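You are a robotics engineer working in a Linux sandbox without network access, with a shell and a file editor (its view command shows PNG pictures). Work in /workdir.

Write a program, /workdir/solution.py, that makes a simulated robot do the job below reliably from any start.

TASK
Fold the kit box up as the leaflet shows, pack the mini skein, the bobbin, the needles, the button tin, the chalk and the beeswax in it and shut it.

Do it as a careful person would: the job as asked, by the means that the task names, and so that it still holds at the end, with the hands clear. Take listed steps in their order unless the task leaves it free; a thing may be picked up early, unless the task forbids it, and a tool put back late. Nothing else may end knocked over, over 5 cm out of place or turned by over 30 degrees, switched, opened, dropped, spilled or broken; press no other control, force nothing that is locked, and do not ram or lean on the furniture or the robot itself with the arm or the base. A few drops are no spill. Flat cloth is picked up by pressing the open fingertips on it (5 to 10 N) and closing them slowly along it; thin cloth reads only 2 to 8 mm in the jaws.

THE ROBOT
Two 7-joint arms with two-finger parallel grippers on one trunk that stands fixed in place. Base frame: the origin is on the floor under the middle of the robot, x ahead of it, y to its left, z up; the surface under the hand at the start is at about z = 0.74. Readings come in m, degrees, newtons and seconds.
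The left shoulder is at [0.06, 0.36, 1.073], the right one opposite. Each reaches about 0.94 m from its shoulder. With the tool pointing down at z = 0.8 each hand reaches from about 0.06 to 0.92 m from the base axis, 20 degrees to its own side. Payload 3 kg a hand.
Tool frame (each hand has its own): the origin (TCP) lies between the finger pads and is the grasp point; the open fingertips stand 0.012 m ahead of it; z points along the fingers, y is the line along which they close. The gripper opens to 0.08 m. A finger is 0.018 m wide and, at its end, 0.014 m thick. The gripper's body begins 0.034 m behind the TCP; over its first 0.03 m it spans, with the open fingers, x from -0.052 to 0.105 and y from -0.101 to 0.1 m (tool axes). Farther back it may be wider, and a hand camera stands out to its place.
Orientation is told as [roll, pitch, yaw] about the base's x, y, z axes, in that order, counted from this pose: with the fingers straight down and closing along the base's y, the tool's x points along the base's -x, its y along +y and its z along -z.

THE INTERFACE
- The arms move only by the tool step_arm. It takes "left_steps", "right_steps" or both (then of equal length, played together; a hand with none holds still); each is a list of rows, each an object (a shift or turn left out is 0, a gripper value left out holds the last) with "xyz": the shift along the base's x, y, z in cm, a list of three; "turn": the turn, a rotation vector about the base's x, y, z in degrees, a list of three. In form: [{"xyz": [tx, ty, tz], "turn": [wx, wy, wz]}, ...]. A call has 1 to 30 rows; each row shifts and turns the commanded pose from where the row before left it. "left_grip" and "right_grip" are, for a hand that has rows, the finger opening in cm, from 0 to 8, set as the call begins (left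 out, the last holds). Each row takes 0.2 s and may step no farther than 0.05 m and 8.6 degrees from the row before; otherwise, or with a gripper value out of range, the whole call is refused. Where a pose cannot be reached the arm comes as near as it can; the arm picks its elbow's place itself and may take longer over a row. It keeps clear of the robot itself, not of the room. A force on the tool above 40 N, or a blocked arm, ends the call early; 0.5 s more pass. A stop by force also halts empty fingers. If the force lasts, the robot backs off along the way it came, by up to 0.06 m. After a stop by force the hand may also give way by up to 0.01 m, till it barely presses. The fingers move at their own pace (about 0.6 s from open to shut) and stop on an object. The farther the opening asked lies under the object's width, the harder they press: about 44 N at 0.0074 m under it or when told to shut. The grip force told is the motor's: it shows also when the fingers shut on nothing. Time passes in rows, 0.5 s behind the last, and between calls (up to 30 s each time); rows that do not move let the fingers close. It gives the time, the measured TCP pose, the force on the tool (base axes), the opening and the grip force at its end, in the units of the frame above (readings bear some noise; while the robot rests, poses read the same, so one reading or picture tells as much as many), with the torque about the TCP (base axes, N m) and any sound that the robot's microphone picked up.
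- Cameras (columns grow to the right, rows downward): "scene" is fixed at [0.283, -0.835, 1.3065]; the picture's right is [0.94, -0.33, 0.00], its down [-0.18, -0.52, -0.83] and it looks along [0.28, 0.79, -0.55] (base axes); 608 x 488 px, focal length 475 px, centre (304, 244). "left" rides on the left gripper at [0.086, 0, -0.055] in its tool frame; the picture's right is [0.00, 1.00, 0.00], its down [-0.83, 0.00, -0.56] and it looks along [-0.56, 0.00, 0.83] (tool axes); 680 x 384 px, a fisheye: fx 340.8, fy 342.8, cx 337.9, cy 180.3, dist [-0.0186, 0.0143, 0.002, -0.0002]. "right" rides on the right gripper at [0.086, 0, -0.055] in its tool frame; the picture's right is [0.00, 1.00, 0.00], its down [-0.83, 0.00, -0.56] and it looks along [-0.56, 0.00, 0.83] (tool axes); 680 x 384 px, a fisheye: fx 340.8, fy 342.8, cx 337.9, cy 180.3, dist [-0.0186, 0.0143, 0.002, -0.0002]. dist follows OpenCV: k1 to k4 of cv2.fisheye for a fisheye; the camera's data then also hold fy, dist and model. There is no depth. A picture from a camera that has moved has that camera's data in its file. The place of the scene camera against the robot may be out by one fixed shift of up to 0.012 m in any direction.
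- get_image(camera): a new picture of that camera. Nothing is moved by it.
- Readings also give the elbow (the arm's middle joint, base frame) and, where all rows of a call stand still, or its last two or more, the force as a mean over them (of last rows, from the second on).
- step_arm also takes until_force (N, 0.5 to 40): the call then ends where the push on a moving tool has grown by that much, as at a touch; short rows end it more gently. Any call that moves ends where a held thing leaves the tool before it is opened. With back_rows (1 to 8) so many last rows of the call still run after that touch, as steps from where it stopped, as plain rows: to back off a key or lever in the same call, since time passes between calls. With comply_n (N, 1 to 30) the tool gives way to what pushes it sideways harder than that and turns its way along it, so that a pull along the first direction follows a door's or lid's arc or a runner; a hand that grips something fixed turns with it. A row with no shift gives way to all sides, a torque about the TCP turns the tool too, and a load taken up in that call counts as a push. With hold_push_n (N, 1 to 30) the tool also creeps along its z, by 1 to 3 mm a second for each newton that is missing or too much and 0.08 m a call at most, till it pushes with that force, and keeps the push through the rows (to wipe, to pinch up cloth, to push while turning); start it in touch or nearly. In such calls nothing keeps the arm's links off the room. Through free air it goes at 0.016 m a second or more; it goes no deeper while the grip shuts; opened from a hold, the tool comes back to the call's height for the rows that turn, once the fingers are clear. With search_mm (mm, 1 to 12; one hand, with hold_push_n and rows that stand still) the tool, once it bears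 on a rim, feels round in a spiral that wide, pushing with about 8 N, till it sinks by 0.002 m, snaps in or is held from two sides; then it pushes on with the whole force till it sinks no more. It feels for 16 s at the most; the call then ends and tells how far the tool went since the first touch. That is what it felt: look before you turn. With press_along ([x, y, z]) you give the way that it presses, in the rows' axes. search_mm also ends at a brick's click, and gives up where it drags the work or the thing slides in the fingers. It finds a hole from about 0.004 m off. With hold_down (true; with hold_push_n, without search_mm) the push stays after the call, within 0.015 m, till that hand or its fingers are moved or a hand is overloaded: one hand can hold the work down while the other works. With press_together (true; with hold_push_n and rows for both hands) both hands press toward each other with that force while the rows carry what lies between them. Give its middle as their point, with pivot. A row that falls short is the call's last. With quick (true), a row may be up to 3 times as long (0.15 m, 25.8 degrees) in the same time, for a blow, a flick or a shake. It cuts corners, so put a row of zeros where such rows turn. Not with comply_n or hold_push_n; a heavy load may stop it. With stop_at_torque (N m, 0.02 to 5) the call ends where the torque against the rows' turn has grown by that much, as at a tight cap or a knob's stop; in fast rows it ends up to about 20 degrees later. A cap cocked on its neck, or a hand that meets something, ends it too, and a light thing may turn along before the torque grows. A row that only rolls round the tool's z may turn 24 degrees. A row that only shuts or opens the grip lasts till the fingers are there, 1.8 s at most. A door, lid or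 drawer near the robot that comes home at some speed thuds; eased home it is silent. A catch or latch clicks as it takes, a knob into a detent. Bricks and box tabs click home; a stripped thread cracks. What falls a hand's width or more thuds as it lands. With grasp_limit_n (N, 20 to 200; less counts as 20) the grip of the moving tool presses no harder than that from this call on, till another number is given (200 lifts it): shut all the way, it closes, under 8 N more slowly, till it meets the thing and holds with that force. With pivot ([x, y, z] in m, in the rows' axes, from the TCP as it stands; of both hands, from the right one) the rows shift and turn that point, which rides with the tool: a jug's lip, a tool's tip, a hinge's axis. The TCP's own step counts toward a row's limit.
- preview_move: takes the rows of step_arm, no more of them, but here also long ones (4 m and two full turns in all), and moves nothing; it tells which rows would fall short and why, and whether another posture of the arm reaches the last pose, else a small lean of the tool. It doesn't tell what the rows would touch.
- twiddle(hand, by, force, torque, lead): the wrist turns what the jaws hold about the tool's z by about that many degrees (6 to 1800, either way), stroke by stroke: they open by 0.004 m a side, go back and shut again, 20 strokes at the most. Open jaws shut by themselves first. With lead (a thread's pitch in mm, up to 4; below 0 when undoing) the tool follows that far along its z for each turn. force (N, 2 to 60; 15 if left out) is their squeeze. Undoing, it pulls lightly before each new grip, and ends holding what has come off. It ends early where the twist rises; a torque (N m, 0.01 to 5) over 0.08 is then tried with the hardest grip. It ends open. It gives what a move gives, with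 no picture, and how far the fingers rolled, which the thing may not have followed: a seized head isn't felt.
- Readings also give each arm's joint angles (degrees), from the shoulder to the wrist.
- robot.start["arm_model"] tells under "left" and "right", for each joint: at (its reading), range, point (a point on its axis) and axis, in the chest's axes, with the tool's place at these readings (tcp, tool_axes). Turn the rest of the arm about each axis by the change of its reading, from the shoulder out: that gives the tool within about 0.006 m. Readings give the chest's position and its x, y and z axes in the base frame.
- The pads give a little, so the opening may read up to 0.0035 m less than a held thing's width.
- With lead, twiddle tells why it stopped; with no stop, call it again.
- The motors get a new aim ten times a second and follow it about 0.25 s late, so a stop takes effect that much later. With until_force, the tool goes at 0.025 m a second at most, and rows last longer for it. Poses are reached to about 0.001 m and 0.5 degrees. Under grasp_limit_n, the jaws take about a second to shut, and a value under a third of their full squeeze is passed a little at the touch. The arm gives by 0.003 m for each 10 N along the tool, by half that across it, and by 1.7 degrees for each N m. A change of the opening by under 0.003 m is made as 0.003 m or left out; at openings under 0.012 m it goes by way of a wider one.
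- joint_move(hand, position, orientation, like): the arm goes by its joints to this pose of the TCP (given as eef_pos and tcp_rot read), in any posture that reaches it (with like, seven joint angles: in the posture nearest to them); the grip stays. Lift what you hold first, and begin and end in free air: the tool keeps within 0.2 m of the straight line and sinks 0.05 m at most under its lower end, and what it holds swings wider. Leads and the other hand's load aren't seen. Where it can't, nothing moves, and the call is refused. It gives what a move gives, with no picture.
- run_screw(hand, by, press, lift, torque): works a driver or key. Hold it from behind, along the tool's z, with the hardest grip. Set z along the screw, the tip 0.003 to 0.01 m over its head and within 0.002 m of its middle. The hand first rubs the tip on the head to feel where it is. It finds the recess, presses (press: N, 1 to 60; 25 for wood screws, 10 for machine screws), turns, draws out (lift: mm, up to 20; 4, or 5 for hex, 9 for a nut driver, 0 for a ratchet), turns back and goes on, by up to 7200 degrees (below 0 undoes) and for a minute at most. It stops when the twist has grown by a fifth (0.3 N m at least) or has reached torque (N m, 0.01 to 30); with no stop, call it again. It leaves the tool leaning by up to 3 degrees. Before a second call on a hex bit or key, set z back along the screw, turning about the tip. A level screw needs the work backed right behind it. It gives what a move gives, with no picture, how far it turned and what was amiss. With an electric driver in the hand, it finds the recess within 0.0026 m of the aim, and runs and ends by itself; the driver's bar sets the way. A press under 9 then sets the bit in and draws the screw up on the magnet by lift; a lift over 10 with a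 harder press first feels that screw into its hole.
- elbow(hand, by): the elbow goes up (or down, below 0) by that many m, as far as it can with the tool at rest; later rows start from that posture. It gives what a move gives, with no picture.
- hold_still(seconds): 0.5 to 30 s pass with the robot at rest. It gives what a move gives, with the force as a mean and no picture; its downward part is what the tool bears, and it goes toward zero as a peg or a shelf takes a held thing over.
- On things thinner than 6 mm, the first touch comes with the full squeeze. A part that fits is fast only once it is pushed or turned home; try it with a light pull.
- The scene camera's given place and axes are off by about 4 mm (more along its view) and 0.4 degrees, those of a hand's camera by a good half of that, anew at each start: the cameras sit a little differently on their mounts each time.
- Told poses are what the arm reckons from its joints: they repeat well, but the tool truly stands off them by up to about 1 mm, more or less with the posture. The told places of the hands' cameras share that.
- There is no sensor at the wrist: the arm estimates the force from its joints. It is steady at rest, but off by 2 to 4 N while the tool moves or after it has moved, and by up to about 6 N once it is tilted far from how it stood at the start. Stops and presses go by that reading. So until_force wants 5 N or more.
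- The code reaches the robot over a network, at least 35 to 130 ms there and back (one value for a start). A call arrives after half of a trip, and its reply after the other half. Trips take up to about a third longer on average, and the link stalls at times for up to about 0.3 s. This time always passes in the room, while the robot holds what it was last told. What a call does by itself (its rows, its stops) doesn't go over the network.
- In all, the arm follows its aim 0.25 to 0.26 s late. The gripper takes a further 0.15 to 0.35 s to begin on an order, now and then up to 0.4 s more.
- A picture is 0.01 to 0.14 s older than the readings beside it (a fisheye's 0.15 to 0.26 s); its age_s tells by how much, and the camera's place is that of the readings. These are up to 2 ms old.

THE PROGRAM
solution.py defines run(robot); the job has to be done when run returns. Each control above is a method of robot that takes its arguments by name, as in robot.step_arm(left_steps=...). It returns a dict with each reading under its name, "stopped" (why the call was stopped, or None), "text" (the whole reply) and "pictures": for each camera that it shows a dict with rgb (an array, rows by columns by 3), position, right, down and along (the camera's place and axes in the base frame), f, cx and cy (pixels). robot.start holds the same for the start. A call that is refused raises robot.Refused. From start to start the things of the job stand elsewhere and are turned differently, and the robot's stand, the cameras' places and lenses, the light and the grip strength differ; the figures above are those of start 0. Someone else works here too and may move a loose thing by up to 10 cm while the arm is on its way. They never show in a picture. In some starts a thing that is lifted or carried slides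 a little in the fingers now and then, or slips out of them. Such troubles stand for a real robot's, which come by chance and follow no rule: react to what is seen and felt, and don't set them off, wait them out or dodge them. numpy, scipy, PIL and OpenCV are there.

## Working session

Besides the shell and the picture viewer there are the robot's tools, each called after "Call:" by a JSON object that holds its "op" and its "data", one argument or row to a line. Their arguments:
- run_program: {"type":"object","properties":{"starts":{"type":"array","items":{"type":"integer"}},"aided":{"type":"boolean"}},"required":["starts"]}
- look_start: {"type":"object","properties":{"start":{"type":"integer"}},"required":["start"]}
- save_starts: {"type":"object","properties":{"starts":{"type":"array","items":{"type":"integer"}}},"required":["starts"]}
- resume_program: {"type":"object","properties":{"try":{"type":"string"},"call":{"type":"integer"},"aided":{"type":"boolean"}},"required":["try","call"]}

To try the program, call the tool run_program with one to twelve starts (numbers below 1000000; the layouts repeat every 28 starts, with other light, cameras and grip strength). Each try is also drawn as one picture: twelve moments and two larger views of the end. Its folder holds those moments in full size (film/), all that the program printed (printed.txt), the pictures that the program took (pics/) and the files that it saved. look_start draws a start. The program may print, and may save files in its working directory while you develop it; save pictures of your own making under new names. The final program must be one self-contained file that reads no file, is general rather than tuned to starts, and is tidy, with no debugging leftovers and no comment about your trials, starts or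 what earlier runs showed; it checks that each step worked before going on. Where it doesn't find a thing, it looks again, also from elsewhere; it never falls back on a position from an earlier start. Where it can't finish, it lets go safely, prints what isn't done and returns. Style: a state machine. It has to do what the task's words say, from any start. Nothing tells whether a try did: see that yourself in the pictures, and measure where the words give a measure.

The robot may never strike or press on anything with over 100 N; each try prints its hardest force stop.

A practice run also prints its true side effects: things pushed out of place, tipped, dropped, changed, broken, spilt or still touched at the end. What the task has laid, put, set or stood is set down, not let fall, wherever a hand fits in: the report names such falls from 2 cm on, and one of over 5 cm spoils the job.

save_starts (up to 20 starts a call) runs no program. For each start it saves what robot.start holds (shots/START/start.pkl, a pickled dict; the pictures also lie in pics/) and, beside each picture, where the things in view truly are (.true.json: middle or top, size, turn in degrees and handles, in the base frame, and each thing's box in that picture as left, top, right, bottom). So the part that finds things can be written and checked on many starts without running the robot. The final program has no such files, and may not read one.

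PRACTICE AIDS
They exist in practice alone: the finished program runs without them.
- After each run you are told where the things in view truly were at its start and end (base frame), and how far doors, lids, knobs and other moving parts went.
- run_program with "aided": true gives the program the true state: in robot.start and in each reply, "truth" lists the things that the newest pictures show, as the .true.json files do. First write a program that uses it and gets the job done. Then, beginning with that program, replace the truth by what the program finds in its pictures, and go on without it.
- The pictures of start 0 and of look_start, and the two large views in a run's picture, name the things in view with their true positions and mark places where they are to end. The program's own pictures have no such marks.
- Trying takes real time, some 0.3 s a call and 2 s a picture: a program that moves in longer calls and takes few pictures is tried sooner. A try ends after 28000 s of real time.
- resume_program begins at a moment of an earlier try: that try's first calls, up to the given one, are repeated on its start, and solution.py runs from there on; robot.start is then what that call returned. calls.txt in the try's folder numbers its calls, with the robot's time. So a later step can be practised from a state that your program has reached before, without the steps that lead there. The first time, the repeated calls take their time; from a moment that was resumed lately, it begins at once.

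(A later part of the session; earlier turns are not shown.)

View /workdir/v/m.png

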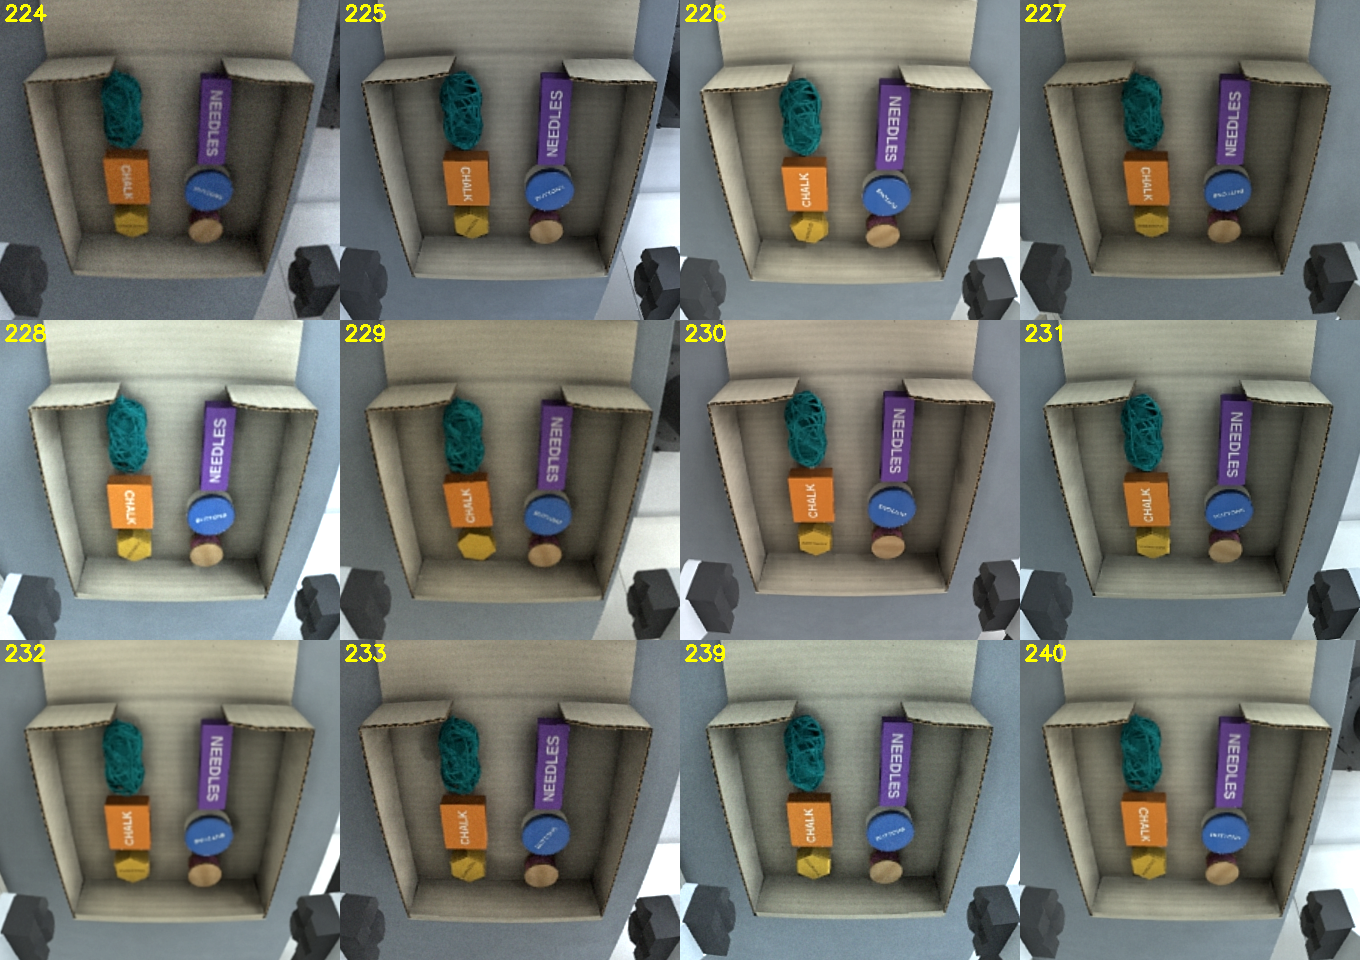

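View /workdir/runs/131_start229/film.png

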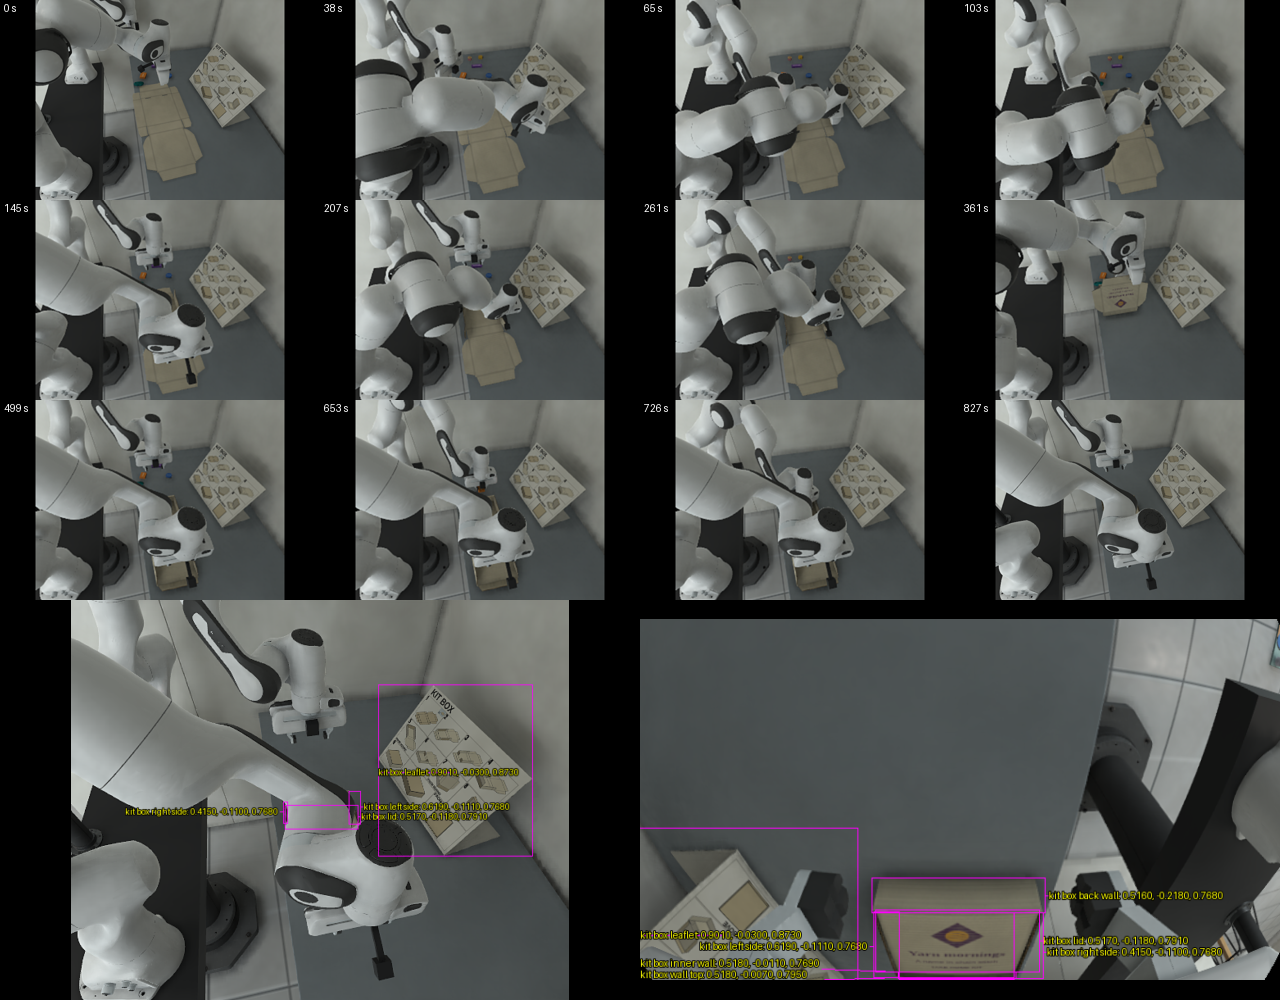

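Call:
{"op": "run_program", "data": {
  "starts": [234,235,236,237,238,241,242,243]
}}

```text
start 234: the program ran to its end; ended at 754 s after 392 calls; force stops 0; side effects: none; picture: runs/132_start234/film.png
truly, at the start (base frame, m): kit box middle [0.525, -0.114, 0.741], turned 166.0 degrees; mini skein middle [0.465, 0.385, 0.75], turned 120.0 degrees; kit box inside top [0.524, -0.116, 0.743], turned 166.0 degrees; bobbin middle [0.71, 0.31, 0.75], turned 123.0 degrees; needles middle [0.596, 0.283, 0.748], turned 62.0 degrees; button tin middle [0.502, 0.259, 0.749], turned -169.0 degrees; chalk middle [0.751, 0.188, 0.748], turned 110.0 degrees; beeswax middle [0.464, 0.142, 0.748], turned -92.0 degrees; kit box right side middle [0.4, -0.084, 0.741], turned to 0.0 degrees (shut 90.0, open 0.0); kit box right front ear middle [0.431, 0.045, 0.741], turned to -0.0 degrees (shut 90.0, open 0.0); kit box front wall middle [0.556, 0.016, 0.741], turned to -0.0 degrees (shut 90.0, open 0.0); kit box wall top middle [0.563, 0.045, 0.741], turned to -0.0 degrees (shut 90.0, open 0.0); kit box right back ear middle [0.369, -0.213, 0.741], turned to 0.0 degrees (shut 90.0, open 0.0); kit box inner wall middle [0.57, 0.073, 0.741], turned to 0.0 degrees (shut 90.0, open 0.0); kit box back wall middle [0.494, -0.244, 0.741], turned to -0.0 degrees (shut 90.0, open 0.0); kit box left side middle [0.649, -0.144, 0.741], turned to 0.0 degrees (shut 90.0, open 0.0)
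truly, at the end (base frame, m): kit box wall top middle [0.517, -0.022, 0.795], turned to 83.2 degrees (shut 90.0, open 0.0); kit box front wall middle [0.517, -0.019, 0.768], turned to 89.5 degrees (shut 90.0, open 0.0); kit box inner wall middle [0.517, -0.026, 0.769], turned to 95.9 degrees (shut 90.0, open 0.0); kit box lid middle [0.517, -0.133, 0.792], turned to 93.7 degrees (shut 90.0, open 0.0); kit box right side middle [0.415, -0.126, 0.768], turned to 89.8 degrees (shut 90.0, open 0.0); kit box left side middle [0.619, -0.126, 0.768], turned to 89.6 degrees (shut 90.0, open 0.0); kit box back wall middle [0.517, -0.233, 0.768], turned to 87.7 degrees (shut 90.0, open 0.0); kit box leaflet middle [0.934, -0.047, 0.873], turned -81.0 degrees
truly, parts that move: kit box right side turns from 90 (shut) to 0 (open) degrees: 0 at the start, 0 to 147.5 on the way, 89.8 at the end; kit box right front ear turns from 90 (shut) to 0 (open) degrees: -0 at the start, -27.2 to 158.9 on the way, 89.6 at the end; kit box front wall turns from 90 (shut) to 0 (open) degrees: -0 at the start, -0 to 90.8 on the way, 89.5 at the end; kit box wall top turns from 90 (shut) to 0 (open) degrees: -0 at the start, -0 to 97.9 on the way, 83.2 at the end; kit box right back ear turns from 90 (shut) to 0 (open) degrees: 0 at the start, -27.6 to 160.1 on the way, 89.5 at the end; kit box inner wall turns from 90 (shut) to 0 (open) degrees: 0 at the start, 0 to 109.5 on the way, 95.9 at the end; kit box back wall turns from 90 (shut) to 0 (open) degrees: -0 at the start, -0.8 to 90.5 on the way, 87.7 at the end; kit box left side turns from 90 (shut) to 0 (open) degrees: 0 at the start, 0 to 146.8 on the way, 89.6 at the end
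The box is folded, packed and shut.

start 235: the program ran to its end; ended at 799 s after 417 calls; force stops 0; side effects: none; picture: runs/132_start235/film.png
truly, at the start (base frame, m): kit box middle [0.656, -0.079, 0.741], turned 163.0 degrees; mini skein middle [0.557, 0.268, 0.75], turned -167.0 degrees; kit box inside top [0.655, -0.081, 0.743], turned 163.0 degrees; bobbin middle [0.7, 0.392, 0.75], turned -2.0 degrees; needles middle [0.645, 0.273, 0.748], turned -94.0 degrees; button tin middle [0.509, 0.16, 0.749], turned -23.0 degrees; chalk middle [0.614, 0.365, 0.748], turned 30.0 degrees; beeswax middle [0.657, 0.179, 0.748], turned 66.0 degrees; kit box right side middle [0.533, -0.042, 0.741], turned to 0.0 degrees (shut 90.0, open 0.0); kit box right back ear middle [0.495, -0.168, 0.741], turned to 0.0 degrees (shut 90.0, open 0.0); kit box right front ear middle [0.572, 0.085, 0.741], turned to -0.0 degrees (shut 90.0, open 0.0); kit box back wall middle [0.617, -0.207, 0.741], turned to -0.0 degrees (shut 90.0, open 0.0); kit box right lid wing middle [0.465, -0.298, 0.741], turned to 0.0 degrees (shut 90.0, open 0.0); kit box front wall middle [0.695, 0.048, 0.741], turned to -0.0 degrees (shut 90.0, open 0.0); kit box wall top middle [0.703, 0.077, 0.741], turned to -0.0 degrees (shut 90.0, open 0.0); kit box lid middle [0.579, -0.329, 0.741], turned to 0.0 degrees (shut 90.0, open 0.0)
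truly, at the end (base frame, m): kit box wall top middle [0.518, -0.01, 0.795], turned to 85.8 degrees (shut 90.0, open 0.0); kit box front wall middle [0.518, -0.007, 0.768], turned to 89.5 degrees (shut 90.0, open 0.0); kit box inner wall middle [0.518, -0.014, 0.769], turned to 93.4 degrees (shut 90.0, open 0.0); kit box lid middle [0.518, -0.12, 0.792], turned to 93.7 degrees (shut 90.0, open 0.0); kit box right side middle [0.416, -0.113, 0.768], turned to 89.7 degrees (shut 90.0, open 0.0); kit box left side middle [0.619, -0.114, 0.768], turned to 89.7 degrees (shut 90.0, open 0.0); kit box back wall middle [0.517, -0.221, 0.768], turned to 87.8 degrees (shut 90.0, open 0.0)
truly, parts that move: kit box right side turns from 90 (shut) to 0 (open) degrees: 0 at the start, 0 to 147.8 on the way, 89.7 at the end; kit box right back ear turns from 90 (shut) to 0 (open) degrees: 0 at the start, -27.8 to 160.6 on the way, 89.9 at the end; kit box right front ear turns from 90 (shut) to 0 (open) degrees: -0 at the start, -27.8 to 157 on the way, 89.6 at the end; kit box back wall turns from 90 (shut) to 0 (open) degrees: -0 at the start, -0.5 to 90.5 on the way, 87.8 at the end; kit box right lid wing turns from 90 (shut) to 0 (open) degrees: 0 at the start, 0 to 163.4 on the way, 96.1 at the end; kit box front wall turns from 90 (shut) to 0 (open) degrees: -0 at the start, -1 to 90.8 on the way, 89.5 at the end; kit box wall top turns from 90 (shut) to 0 (open) degrees: -0 at the start, -0.1 to 98.2 on the way, 85.8 at the end; kit box lid turns from 90 (shut) to 0 (open) degrees: 0 at the start, 0 to 93.7 on the way, 93.7 at the end
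Setback while trying to pack the things: stopped (left hand): the held thing left the tool; the commanded pose is now the measured one
The box is folded, packed and shut.

start 236: the program ran to its end; ended at 743 s after 382 calls; force stops 0; side effects: none; picture: runs/132_start236/film.png
truly, at the start (base frame, m): kit box middle [0.486, -0.038, 0.741], turned 178.0 degrees; mini skein middle [0.305, 0.254, 0.75], turned -19.0 degrees; kit box inside top [0.486, -0.04, 0.743], turned 178.0 degrees; bobbin middle [0.594, 0.265, 0.75], turned 10.0 degrees; needles middle [0.473, 0.248, 0.748], turned -179.0 degrees; button tin middle [0.401, 0.323, 0.749], turned -37.0 degrees; chalk middle [0.465, 0.412, 0.748], turned -27.0 degrees; beeswax middle [0.627, 0.35, 0.748], turned -91.0 degrees; kit box leaflet middle [0.796, -0.09, 0.873], turned -88.0 degrees; kit box left side middle [0.614, -0.043, 0.741], turned to 0.0 degrees (shut 90.0, open 0.0); kit box left front ear middle [0.618, 0.09, 0.741], turned to -0.0 degrees (shut 90.0, open 0.0); kit box inner wall middle [0.492, 0.154, 0.741], turned to 0.0 degrees (shut 90.0, open 0.0); kit box front wall middle [0.49, 0.095, 0.741], turned to -0.0 degrees (shut 90.0, open 0.0); kit box left back ear middle [0.609, -0.175, 0.741], turned to 0.0 degrees (shut 90.0, open 0.0); kit box wall top middle [0.491, 0.125, 0.741], turned to -0.0 degrees (shut 90.0, open 0.0); kit box back wall middle [0.481, -0.171, 0.741], turned to -0.0 degrees (shut 90.0, open 0.0)
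truly, at the end (base frame, m): kit box wall top middle [0.49, -0.006, 0.795], turned to 85.9 degrees (shut 90.0, open 0.0); kit box front wall middle [0.49, -0.003, 0.768], turned to 89.5 degrees (shut 90.0, open 0.0); kit box inner wall middle [0.49, -0.01, 0.769], turned to 93.3 degrees (shut 90.0, open 0.0); kit box lid middle [0.489, -0.117, 0.791], turned to 94.1 degrees (shut 90.0, open 0.0); kit box right lid wing middle [0.394, -0.113, 0.77], turned to 95.5 degrees (shut 90.0, open 0.0); kit box left side middle [0.591, -0.11, 0.768], turned to 89.7 degrees (shut 90.0, open 0.0); kit box right side middle [0.388, -0.109, 0.768], turned to 89.6 degrees (shut 90.0, open 0.0); kit box back wall middle [0.489, -0.217, 0.768], turned to 87.8 degrees (shut 90.0, open 0.0); kit box leaflet middle [0.796, -0.09, 0.873], turned -88.0 degrees
truly, parts that move: kit box left side turns from 90 (shut) to 0 (open) degrees: 0 at the start, 0 to 148.1 on the way, 89.7 at the end; kit box left front ear turns from 90 (shut) to 0 (open) degrees: -0 at the start, -27.8 to 160 on the way, 89.6 at the end; kit box inner wall turns from 90 (shut) to 0 (open) degrees: 0 at the start, 0 to 109.2 on the way, 93.3 at the end; kit box front wall turns from 90 (shut) to 0 (open) degrees: -0 at the start, -0 to 90.8 on the way, 89.5 at the end; kit box left back ear turns from 90 (shut) to 0 (open) degrees: 0 at the start, -28.1 to 158.7 on the way, 89.7 at the end; kit box wall top turns from 90 (shut) to 0 (open) degrees: -0 at the start, -0 to 97.7 on the way, 85.9 at the end; kit box back wall turns from 90 (shut) to 0 (open) degrees: -0 at the start, -0.5 to 90.5 on the way, 87.8 at the end; kit box right back ear turns from 90 (shut) to 0 (open) degrees: 0 at the start, -27.8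 to 159.4 on the way, 89.7 at the end
The box is folded, packed and shut.

start 237: the program ran to its end; ended at 811 s after 408 calls; force stops 1, the hardest at 40 N; side effects: none; picture: runs/132_start237/film.png
truly, at the start (base frame, m): kit box middle [0.503, -0.154, 0.741], turned 173.0 degrees; mini skein middle [0.448, 0.413, 0.75], turned 97.0 degrees; kit box inside top [0.503, -0.156, 0.743], turned 173.0 degrees; bobbin middle [0.643, 0.28, 0.75], turned -174.0 degrees; needles middle [0.482, 0.185, 0.748], turned -105.0 degrees; button tin middle [0.347, 0.142, 0.749], turned -106.0 degrees; chalk middle [0.362, 0.317, 0.748], turned 24.0 degrees; beeswax middle [0.592, 0.397, 0.748], turned 46.0 degrees; kit box leaflet middle [0.779, -0.077, 0.873], turned -81.0 degrees; kit box left front ear middle [0.647, -0.039, 0.741], turned to -0.0 degrees (shut 90.0, open 0.0); kit box left side middle [0.631, -0.17, 0.741], turned to 0.0 degrees (shut 90.0, open 0.0); kit box front wall middle [0.52, -0.022, 0.741], turned to -0.0 degrees (shut 90.0, open 0.0); kit box wall top middle [0.524, 0.007, 0.741], turned to -0.0 degrees (shut 90.0, open 0.0); kit box inner wall middle [0.528, 0.037, 0.741], turned to 0.0 degrees (shut 90.0, open 0.0); kit box left back ear middle [0.614, -0.302, 0.741], turned to 0.0 degrees (shut 90.0, open 0.0); kit box right front ear middle [0.393, -0.007, 0.741], turned to -0.0 degrees (shut 90.0, open 0.0)
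truly, at the end (base frame, m): kit box middle [0.45, -0.126, 0.741], turned 180.0 degrees; kit box wall top middle [0.45, -0.022, 0.795], turned to 86.3 degrees (shut 90.0, open 0.0); kit box front wall middle [0.45, -0.019, 0.768], turned to 89.5 degrees (shut 90.0, open 0.0); kit box inner wall middle [0.45, -0.026, 0.769], turned to 92.9 degrees (shut 90.0, open 0.0); kit box lid flap middle [0.45, -0.03, 0.769], turned to 86.4 degrees (shut 90.0, open 0.0); kit box lid middle [0.449, -0.133, 0.793], turned to 93.4 degrees (shut 90.0, open 0.0); kit box left side middle [0.551, -0.126, 0.768], turned to 89.8 degrees (shut 90.0, open 0.0); kit box right side middle [0.348, -0.125, 0.768], turned to 89.9 degrees (shut 90.0, open 0.0); kit box back wall middle [0.449, -0.233, 0.768], turned to 87.7 degrees (shut 90.0, open 0.0); kit box leaflet middle [0.779, -0.077, 0.873], turned -81.0 degrees
truly, parts that move: kit box left front ear turns from 90 (shut) to 0 (open) degrees: -0 at the start, -27.8 to 158.8 on the way, 89.6 at the end; kit box left side turns from 90 (shut) to 0 (open) degrees: 0 at the start, 0 to 147.9 on the way, 89.8 at the end; kit box front wall turns from 90 (shut) to 0 (open) degrees: -0 at the start, -0.4 to 90.8 on the way, 89.5 at the end; kit box wall top turns from 90 (shut) to 0 (open) degrees: -0 at the start, -0.1 to 98 on the way, 86.3 at the end; kit box inner wall turns from 90 (shut) to 0 (open) degrees: 0 at the start, 0 to 106.7 on the way, 92.9 at the end; kit box left back ear turns from 90 (shut) to 0 (open) degrees: 0 at the start, -27.8 to 157.9 on the way, 89.5 at the end; kit box right front ear turns from 90 (shut) to 0 (open) degrees: -0 at the start, -26.9 to 158.5 on the way, 89.6 at the end; kit box right side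 turns from 90 (shut) to 0 (open) degrees: 0 at the start, 0 to 147.1 on the way, 89.9 at the end
Setback while trying to fold the side walls up: stopped in row 4 (left hand): the force on the tool passed its limit at 40 N (the readings are from after the stop); the commanded pose is now the measured one
The box is folded, packed and shut.

start 238: the program ran to its end; ended at 756 s after 393 calls; force stops 0; side effects: none; picture: runs/132_start238/film.png
truly, at the start (base frame, m): kit box middle [0.415, -0.053, 0.741], turned -149.0 degrees; mini skein middle [0.43, 0.234, 0.75], turned 31.0 degrees; kit box inside top [0.416, -0.054, 0.743], turned -149.0 degrees; bobbin middle [0.27, 0.187, 0.75], turned 1.0 degrees; needles middle [0.512, 0.358, 0.748], turned 89.0 degrees; button tin middle [0.424, 0.336, 0.749], turned -177.0 degrees; chalk middle [0.329, 0.279, 0.748], turned 85.0 degrees; beeswax middle [0.645, 0.179, 0.748], turned 15.0 degrees; kit box right side middle [0.305, -0.118, 0.741], turned to 0.0 degrees (shut 90.0, open 0.0); kit box front wall middle [0.347, 0.062, 0.741], turned to -0.0 degrees (shut 90.0, open 0.0); kit box back wall middle [0.484, -0.167, 0.741], turned to -0.0 degrees (shut 90.0, open 0.0); kit box left side middle [0.525, 0.013, 0.741], turned to 0.0 degrees (shut 90.0, open 0.0); kit box wall top middle [0.332, 0.088, 0.741], turned to -0.0 degrees (shut 90.0, open 0.0); kit box right front ear middle [0.238, -0.004, 0.741], turned to -0.0 degrees (shut 90.0, open 0.0); kit box right back ear middle [0.373, -0.232, 0.741], turned to 0.0 degrees (shut 90.0, open 0.0); kit box left front ear middle [0.457, 0.127, 0.741], turned to -0.0 degrees (shut 90.0, open 0.0)
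truly, at the end (base frame, m): kit box wall top middle [0.48, -0.002, 0.795], turned to 85.5 degrees (shut 90.0, open 0.0); kit box front wall middle [0.48, 0.001, 0.768], turned to 89.5 degrees (shut 90.0, open 0.0); kit box inner wall middle [0.48, -0.006, 0.769], turned to 93.7 degrees (shut 90.0, open 0.0); kit box lid middle [0.479, -0.112, 0.791], turned to 94.0 degrees (shut 90.0, open 0.0); kit box left side middle [0.58, -0.107, 0.768], turned to 89.7 degrees (shut 90.0, open 0.0); kit box right side middle [0.377, -0.104, 0.768], turned to 89.8 degrees (shut 90.0, open 0.0); kit box back wall middle [0.477, -0.213, 0.768], turned to 87.7 degrees (shut 90.0, open 0.0); kit box leaflet middle [0.796, -0.017, 0.873], turned -94.0 degrees
truly, parts that move: kit box right side turns from 90 (shut) to 0 (open) degrees: 0 at the start, 0 to 148 on the way, 89.8 at the end; kit box front wall turns from 90 (shut) to 0 (open) degrees: -0 at the start, -0 to 90.8 on the way, 89.5 at the end; kit box back wall turns from 90 (shut) to 0 (open) degrees: -0 at the start, -0.7 to 90.5 on the way, 87.7 at the end; kit box left side turns from 90 (shut) to 0 (open) degrees: 0 at the start, -0.1 to 147.7 on the way, 89.7 at the end; kit box wall top turns from 90 (shut) to 0 (open) degrees: -0 at the start, -0 to 97.7 on the way, 85.5 at the end; kit box right front ear turns from 90 (shut) to 0 (open) degrees: -0 at the start, -27.8 to 158.3 on the way, 89.6 at the end; kit box right back ear turns from 90 (shut) to 0 (open) degrees: 0 at the start, -27.9 to 157.5 on the way, 89.5 at the end; kit box left front ear turns from 90 (shut) to 0 (open) degrees: -0 at the start, -27.8 to 158.7 on the way, 89.6 at the end
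The box is folded, packed and shut.

start 241: the program ran to its end; ended at 777 s after 405 calls; force stops 2, the hardest at 43 N; side effects: none; picture: runs/132_start241/film.png
truly, at the start (base frame, m): kit box middle [0.39, -0.028, 0.741], turned 180.0 degrees; mini skein middle [0.379, 0.307, 0.75], turned -179.0 degrees; kit box inside top [0.39, -0.029, 0.743], turned 180.0 degrees; bobbin middle [0.336, 0.394, 0.75], turned 33.0 degrees; needles middle [0.418, 0.424, 0.748], turned 176.0 degrees; button tin middle [0.512, 0.305, 0.749], turned -69.0 degrees; chalk middle [0.543, 0.21, 0.748], turned -179.0 degrees; beeswax middle [0.298, 0.285, 0.748], turned 73.0 degrees; kit box left side middle [0.518, -0.028, 0.741], turned to 0.0 degrees (shut 90.0, open 0.0); kit box left front ear middle [0.519, 0.104, 0.741], turned to -0.0 degrees (shut 90.0, open 0.0); kit box front wall middle [0.391, 0.106, 0.741], turned to -0.0 degrees (shut 90.0, open 0.0); kit box leaflet middle [0.736, -0.126, 0.873], turned -84.0 degrees; kit box wall top middle [0.391, 0.135, 0.741], turned to -0.0 degrees (shut 90.0, open 0.0); kit box inner wall middle [0.391, 0.165, 0.741], turned to 0.0 degrees (shut 90.0, open 0.0); kit box left back ear middle [0.518, -0.161, 0.741], turned to 0.0 degrees (shut 90.0, open 0.0); kit box back wall middle [0.389, -0.161, 0.741], turned to -0.0 degrees (shut 90.0, open 0.0)
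truly, at the end (base frame, m): kit box middle [0.416, -0.104, 0.741], turned 180.0 degrees; kit box wall top middle [0.417, 0.0, 0.795], turned to 86.2 degrees (shut 90.0, open 0.0); kit box front wall middle [0.417, 0.003, 0.768], turned to 89.5 degrees (shut 90.0, open 0.0); kit box inner wall middle [0.417, -0.004, 0.769], turned to 93.0 degrees (shut 90.0, open 0.0); kit box lid flap middle [0.417, -0.009, 0.769], turned to 86.6 degrees (shut 90.0, open 0.0); kit box lid middle [0.416, -0.111, 0.793], turned to 93.2 degrees (shut 90.0, open 0.0); kit box right lid wing middle [0.322, -0.107, 0.772], turned to 97.6 degrees (shut 90.0, open 0.0); kit box left side middle [0.518, -0.104, 0.768], turned to 89.6 degrees (shut 90.0, open 0.0); kit box right side middle [0.314, -0.103, 0.768], turned to 89.5 degrees (shut 90.0, open 0.0); kit box back wall middle [0.415, -0.211, 0.768], turned to 87.7 degrees (shut 90.0, open 0.0); kit box leaflet middle [0.736, -0.126, 0.873], turned -84.0 degrees
truly, parts that move: kit box left side turns from 90 (shut) to 0 (open) degrees: 0 at the start, -0.1 to 148.7 on the way, 89.6 at the end; kit box left front ear turns from 90 (shut) to 0 (open) degrees: -0 at the start, -30.8 to 160.2 on the way, 89.6 at the end; kit box front wall turns from 90 (shut) to 0 (open) degrees: -0 at the start, -0.6 to 90.8 on the way, 89.5 at the end; kit box wall top turns from 90 (shut) to 0 (open) degrees: -0 at the start, -0.1 to 97.7 on the way, 86.2 at the end; kit box inner wall turns from 90 (shut) to 0 (open) degrees: 0 at the start, 0 to 109.3 on the way, 93 at the end; kit box left back ear turns from 90 (shut) to 0 (open) degrees: 0 at the start, -31.4 to 155.7 on the way, 89.5 at the end; kit box back wall turns from 90 (shut) to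 0 (open) degrees: -0 at the start, -0.3 to 90.5 on the way, 87.7 at the end; kit box right back ear turns from 90 (shut) to 0 (open) degrees: 0 at the start, -34.5 to 162.2 on the way, 89.5 at the end
Setback while trying to lay the flat box where the hands can work on it: stopped in row 2 (right hand): the force on the tool passed its limit at 40 N (the readings are from after the stop); the commanded pose is now the measured one
Setback while trying to fold the lid's wings: stopped in row 10 (right hand): the force on the tool passed its limit at 43 N (the readings are from after the stop); the commanded pose is now the measured one
The box is folded, packed and shut.

start 242: the program ran to its end; ended at 768 s after 393 calls; force stops 0; side effects: none; picture: runs/132_start242/film.png
truly, at the start (base frame, m): kit box middle [0.464, -0.003, 0.741], turned 172.0 degrees; mini skein middle [0.528, 0.267, 0.75], turned 24.0 degrees; kit box inside top [0.464, -0.005, 0.743], turned 172.0 degrees; bobbin middle [0.305, 0.244, 0.75], turned 66.0 degrees; needles middle [0.429, 0.327, 0.748], turned -67.0 degrees; button tin middle [0.345, 0.39, 0.749], turned 2.0 degrees; chalk middle [0.572, 0.404, 0.748], turned 1.0 degrees; beeswax middle [0.636, 0.256, 0.748], turned -100.0 degrees; kit box front wall middle [0.483, 0.129, 0.741], turned to -0.0 degrees (shut 90.0, open 0.0); kit box wall top middle [0.488, 0.158, 0.741], turned to -0.0 degrees (shut 90.0, open 0.0); kit box left side middle [0.591, -0.022, 0.741], turned to 0.0 degrees (shut 90.0, open 0.0); kit box inner wall middle [0.492, 0.187, 0.741], turned to 0.0 degrees (shut 90.0, open 0.0); kit box left front ear middle [0.61, 0.11, 0.741], turned to -0.0 degrees (shut 90.0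, open 0.0); kit box right side middle [0.337, 0.015, 0.741], turned to 0.0 degrees (shut 90.0, open 0.0); kit box right front ear middle [0.357, 0.146, 0.741], turned to -0.0 degrees (shut 90.0, open 0.0); kit box back wall middle [0.445, -0.135, 0.741], turned to -0.0 degrees (shut 90.0, open 0.0)
truly, at the end (base frame, m): kit box wall top middle [0.477, -0.004, 0.795], turned to 85.9 degrees (shut 90.0, open 0.0); kit box front wall middle [0.477, -0.001, 0.768], turned to 89.5 degrees (shut 90.0, open 0.0); kit box inner wall middle [0.477, -0.008, 0.769], turned to 93.3 degrees (shut 90.0, open 0.0); kit box lid flap middle [0.477, -0.012, 0.769], turned to 86.5 degrees (shut 90.0, open 0.0); kit box lid middle [0.477, -0.115, 0.793], turned to 93.3 degrees (shut 90.0, open 0.0); kit box right side middle [0.376, -0.108, 0.768], turned to 89.7 degrees (shut 90.0, open 0.0); kit box left side middle [0.579, -0.107, 0.768], turned to 89.9 degrees (shut 90.0, open 0.0); kit box back wall middle [0.478, -0.215, 0.768], turned to 87.7 degrees (shut 90.0, open 0.0); cot spindle middle [0.42, -0.718, 0.806], turned 180.0 degrees; cot spindle middle [0.37, -0.718, 0.806], turned 180.0 degrees; kit box leaflet middle [0.796, 0.004, 0.873], turned -95.0 degrees; headboard middle [0.545, -0.787, 0.802], turned -90.0 degrees; drilled block middle [0.395, -0.785, 0.752], turned -90.0 degrees; slotted block middle [0.545, -0.825, 0.753], turned -90.0 degrees
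truly, parts that move: kit box front wall turns from 90 (shut) to 0 (open) degrees: -0 at the start, -0 to 90.8 on the way, 89.5 at the end; kit box wall top turns from 90 (shut) to 0 (open) degrees: -0 at the start, -0 to 98.2 on the way, 85.9 at the end; kit box left side turns from 90 (shut) to 0 (open) degrees: 0 at the start, 0 to 148.1 on the way, 89.9 at the end; kit box inner wall turns from 90 (shut) to 0 (open) degrees: 0 at the start, 0 to 109.1 on the way, 93.3 at the end; kit box left front ear turns from 90 (shut) to 0 (open) degrees: -0 at the start, -27.8 to 159.1 on the way, 89.6 at the end; kit box right side turns from 90 (shut) to 0 (open) degrees: 0 at the start, 0 to 147.2 on the way, 89.7 at the end; kit box right front ear turns from 90 (shut) to 0 (open) degrees: -0 at the start, -27.1 to 157.5 on the way, 89.6 at the end; kit box back wall turns from 90 (shut) to 0 (open) degrees: -0 at the start, -0.7 to 90.5 on the way, 87.7 at the end
The box is folded, packed and shut.

start 243: the program ran to its end; ended at 762 s after 390 calls; force stops 0; side effects: none; picture: runs/132_start243/film.png
truly, at the start (base frame, m): kit box middle [0.595, -0.059, 0.741], turned -160.0 degrees; mini skein middle [0.781, 0.396, 0.75], turned 177.0 degrees; kit box inside top [0.596, -0.06, 0.743], turned -160.0 degrees; bobbin middle [0.627, 0.273, 0.75], turned -10.0 degrees; needles middle [0.594, 0.364, 0.748], turned -174.0 degrees; button tin middle [0.565, 0.217, 0.749], turned 0.0 degrees; chalk middle [0.714, 0.273, 0.748], turned 66.0 degrees; beeswax middle [0.635, 0.462, 0.748], turned 19.0 degrees; kit box right side middle [0.474, -0.102, 0.741], turned to 0.0 degrees (shut 90.0, open 0.0); kit box right back ear middle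 [0.519, -0.226, 0.741], turned to 0.0 degrees (shut 90.0, open 0.0); kit box back wall middle [0.64, -0.184, 0.741], turned to -0.0 degrees (shut 90.0, open 0.0); kit box right front ear middle [0.43, 0.023, 0.741], turned to -0.0 degrees (shut 90.0, open 0.0); kit box front wall middle [0.551, 0.067, 0.741], turned to -0.0 degrees (shut 90.0, open 0.0); kit box left side middle [0.716, -0.016, 0.741], turned to 0.0 degrees (shut 90.0, open 0.0); kit box wall top middle [0.541, 0.095, 0.741], turned to -0.0 degrees (shut 90.0, open 0.0); kit box inner wall middle [0.531, 0.123, 0.741], turned to 0.0 degrees (shut 90.0, open 0.0)
truly, at the end (base frame, m): kit box wall top middle [0.568, -0.002, 0.795], turned to 86.8 degrees (shut 90.0, open 0.0); kit box front wall middle [0.568, 0.001, 0.768], turned to 89.5 degrees (shut 90.0, open 0.0); kit box inner wall middle [0.568, -0.006, 0.769], turned to 92.4 degrees (shut 90.0, open 0.0); kit box lid flap middle [0.568, -0.01, 0.77], turned to 86.9 degrees (shut 90.0, open 0.0); kit box lid middle [0.568, -0.113, 0.793], turned to 92.9 degrees (shut 90.0, open 0.0); kit box right lid wing middle [0.474, -0.11, 0.772], turned to 96.3 degrees (shut 90.0, open 0.0); kit box left side middle [0.67, -0.105, 0.768], turned to 89.9 degrees (shut 90.0, open 0.0); kit box right side middle [0.467, -0.106, 0.768], turned to 89.5 degrees (shut 90.0, open 0.0); kit box back wall middle [0.569, -0.213, 0.768], turned to 87.7 degrees (shut 90.0, open 0.0); kit box leaflet middle [0.904, 0.026, 0.873], turned -90.0 degrees
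truly, parts that move: kit box right side turns from 90 (shut) to 0 (open) degrees: 0 at the start, 0 to 146.7 on the way, 89.5 at the end; kit box right back ear turns from 90 (shut) to 0 (open) degrees: 0 at the start, -25.2 to 159.5 on the way, 90.2 at the end; kit box back wall turns from 90 (shut) to 0 (open) degrees: -0 at the start, -0.5 to 90.5 on the way, 87.7 at the end; kit box right front ear turns from 90 (shut) to 0 (open) degrees: -0 at the start, -24.8 to 159.3 on the way, 89.6 at the end; kit box front wall turns from 90 (shut) to 0 (open) degrees: -0 at the start, -0 to 90.8 on the way, 89.5 at the end; kit box left side turns from 90 (shut) to 0 (open) degrees: 0 at the start, 0 to 147.1 on the way, 89.9 at the end; kit box wall top turns from 90 (shut) to 0 (open) degrees: -0 at the start, -0 to 98.1 on the way, 86.8 at the end; kit box inner wall turns from 90 (shut) to 0 (open) degrees: 0 at the start, 0 to 108.8 on the way, 92.4 at the end
The box is folded, packed and shut.
```

```bash
cd /workdir; cat v/stock.py
```

```text
import sys,glob,cv2,numpy as np
sys.path.insert(0,'/workdir'); import geo
ims=[]
for r in sorted(glob.glob(f'/workdir/runs/{sys.argv[1]}*')):
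    fs=sorted(glob.glob(r+'/pics/*_right.png'))
    best=None
    for f in fs[-6:]:
        c=geo.load(f)
        if best is None or c["position"][1]>best[0]-0.01: best=(c['position'][1],f,c)
    _,f,c=best
    im=np.clip(c['rgb'][:,:,::-1]*1.4,0,255).astype(np.uint8)[20:340,170:510].copy()
    cv2.putText(im,r.split('start')[1],(4,20),0,0.7,(0,255,255),2); ims.append(im)
while len(ims)%4: ims.append(ims[0]*0)
cv2.imwrite('/workdir/v/m.png',np.vstack([np.hstack(ims[i:i+4]) for i in range(0,len(ims),4)]))
```

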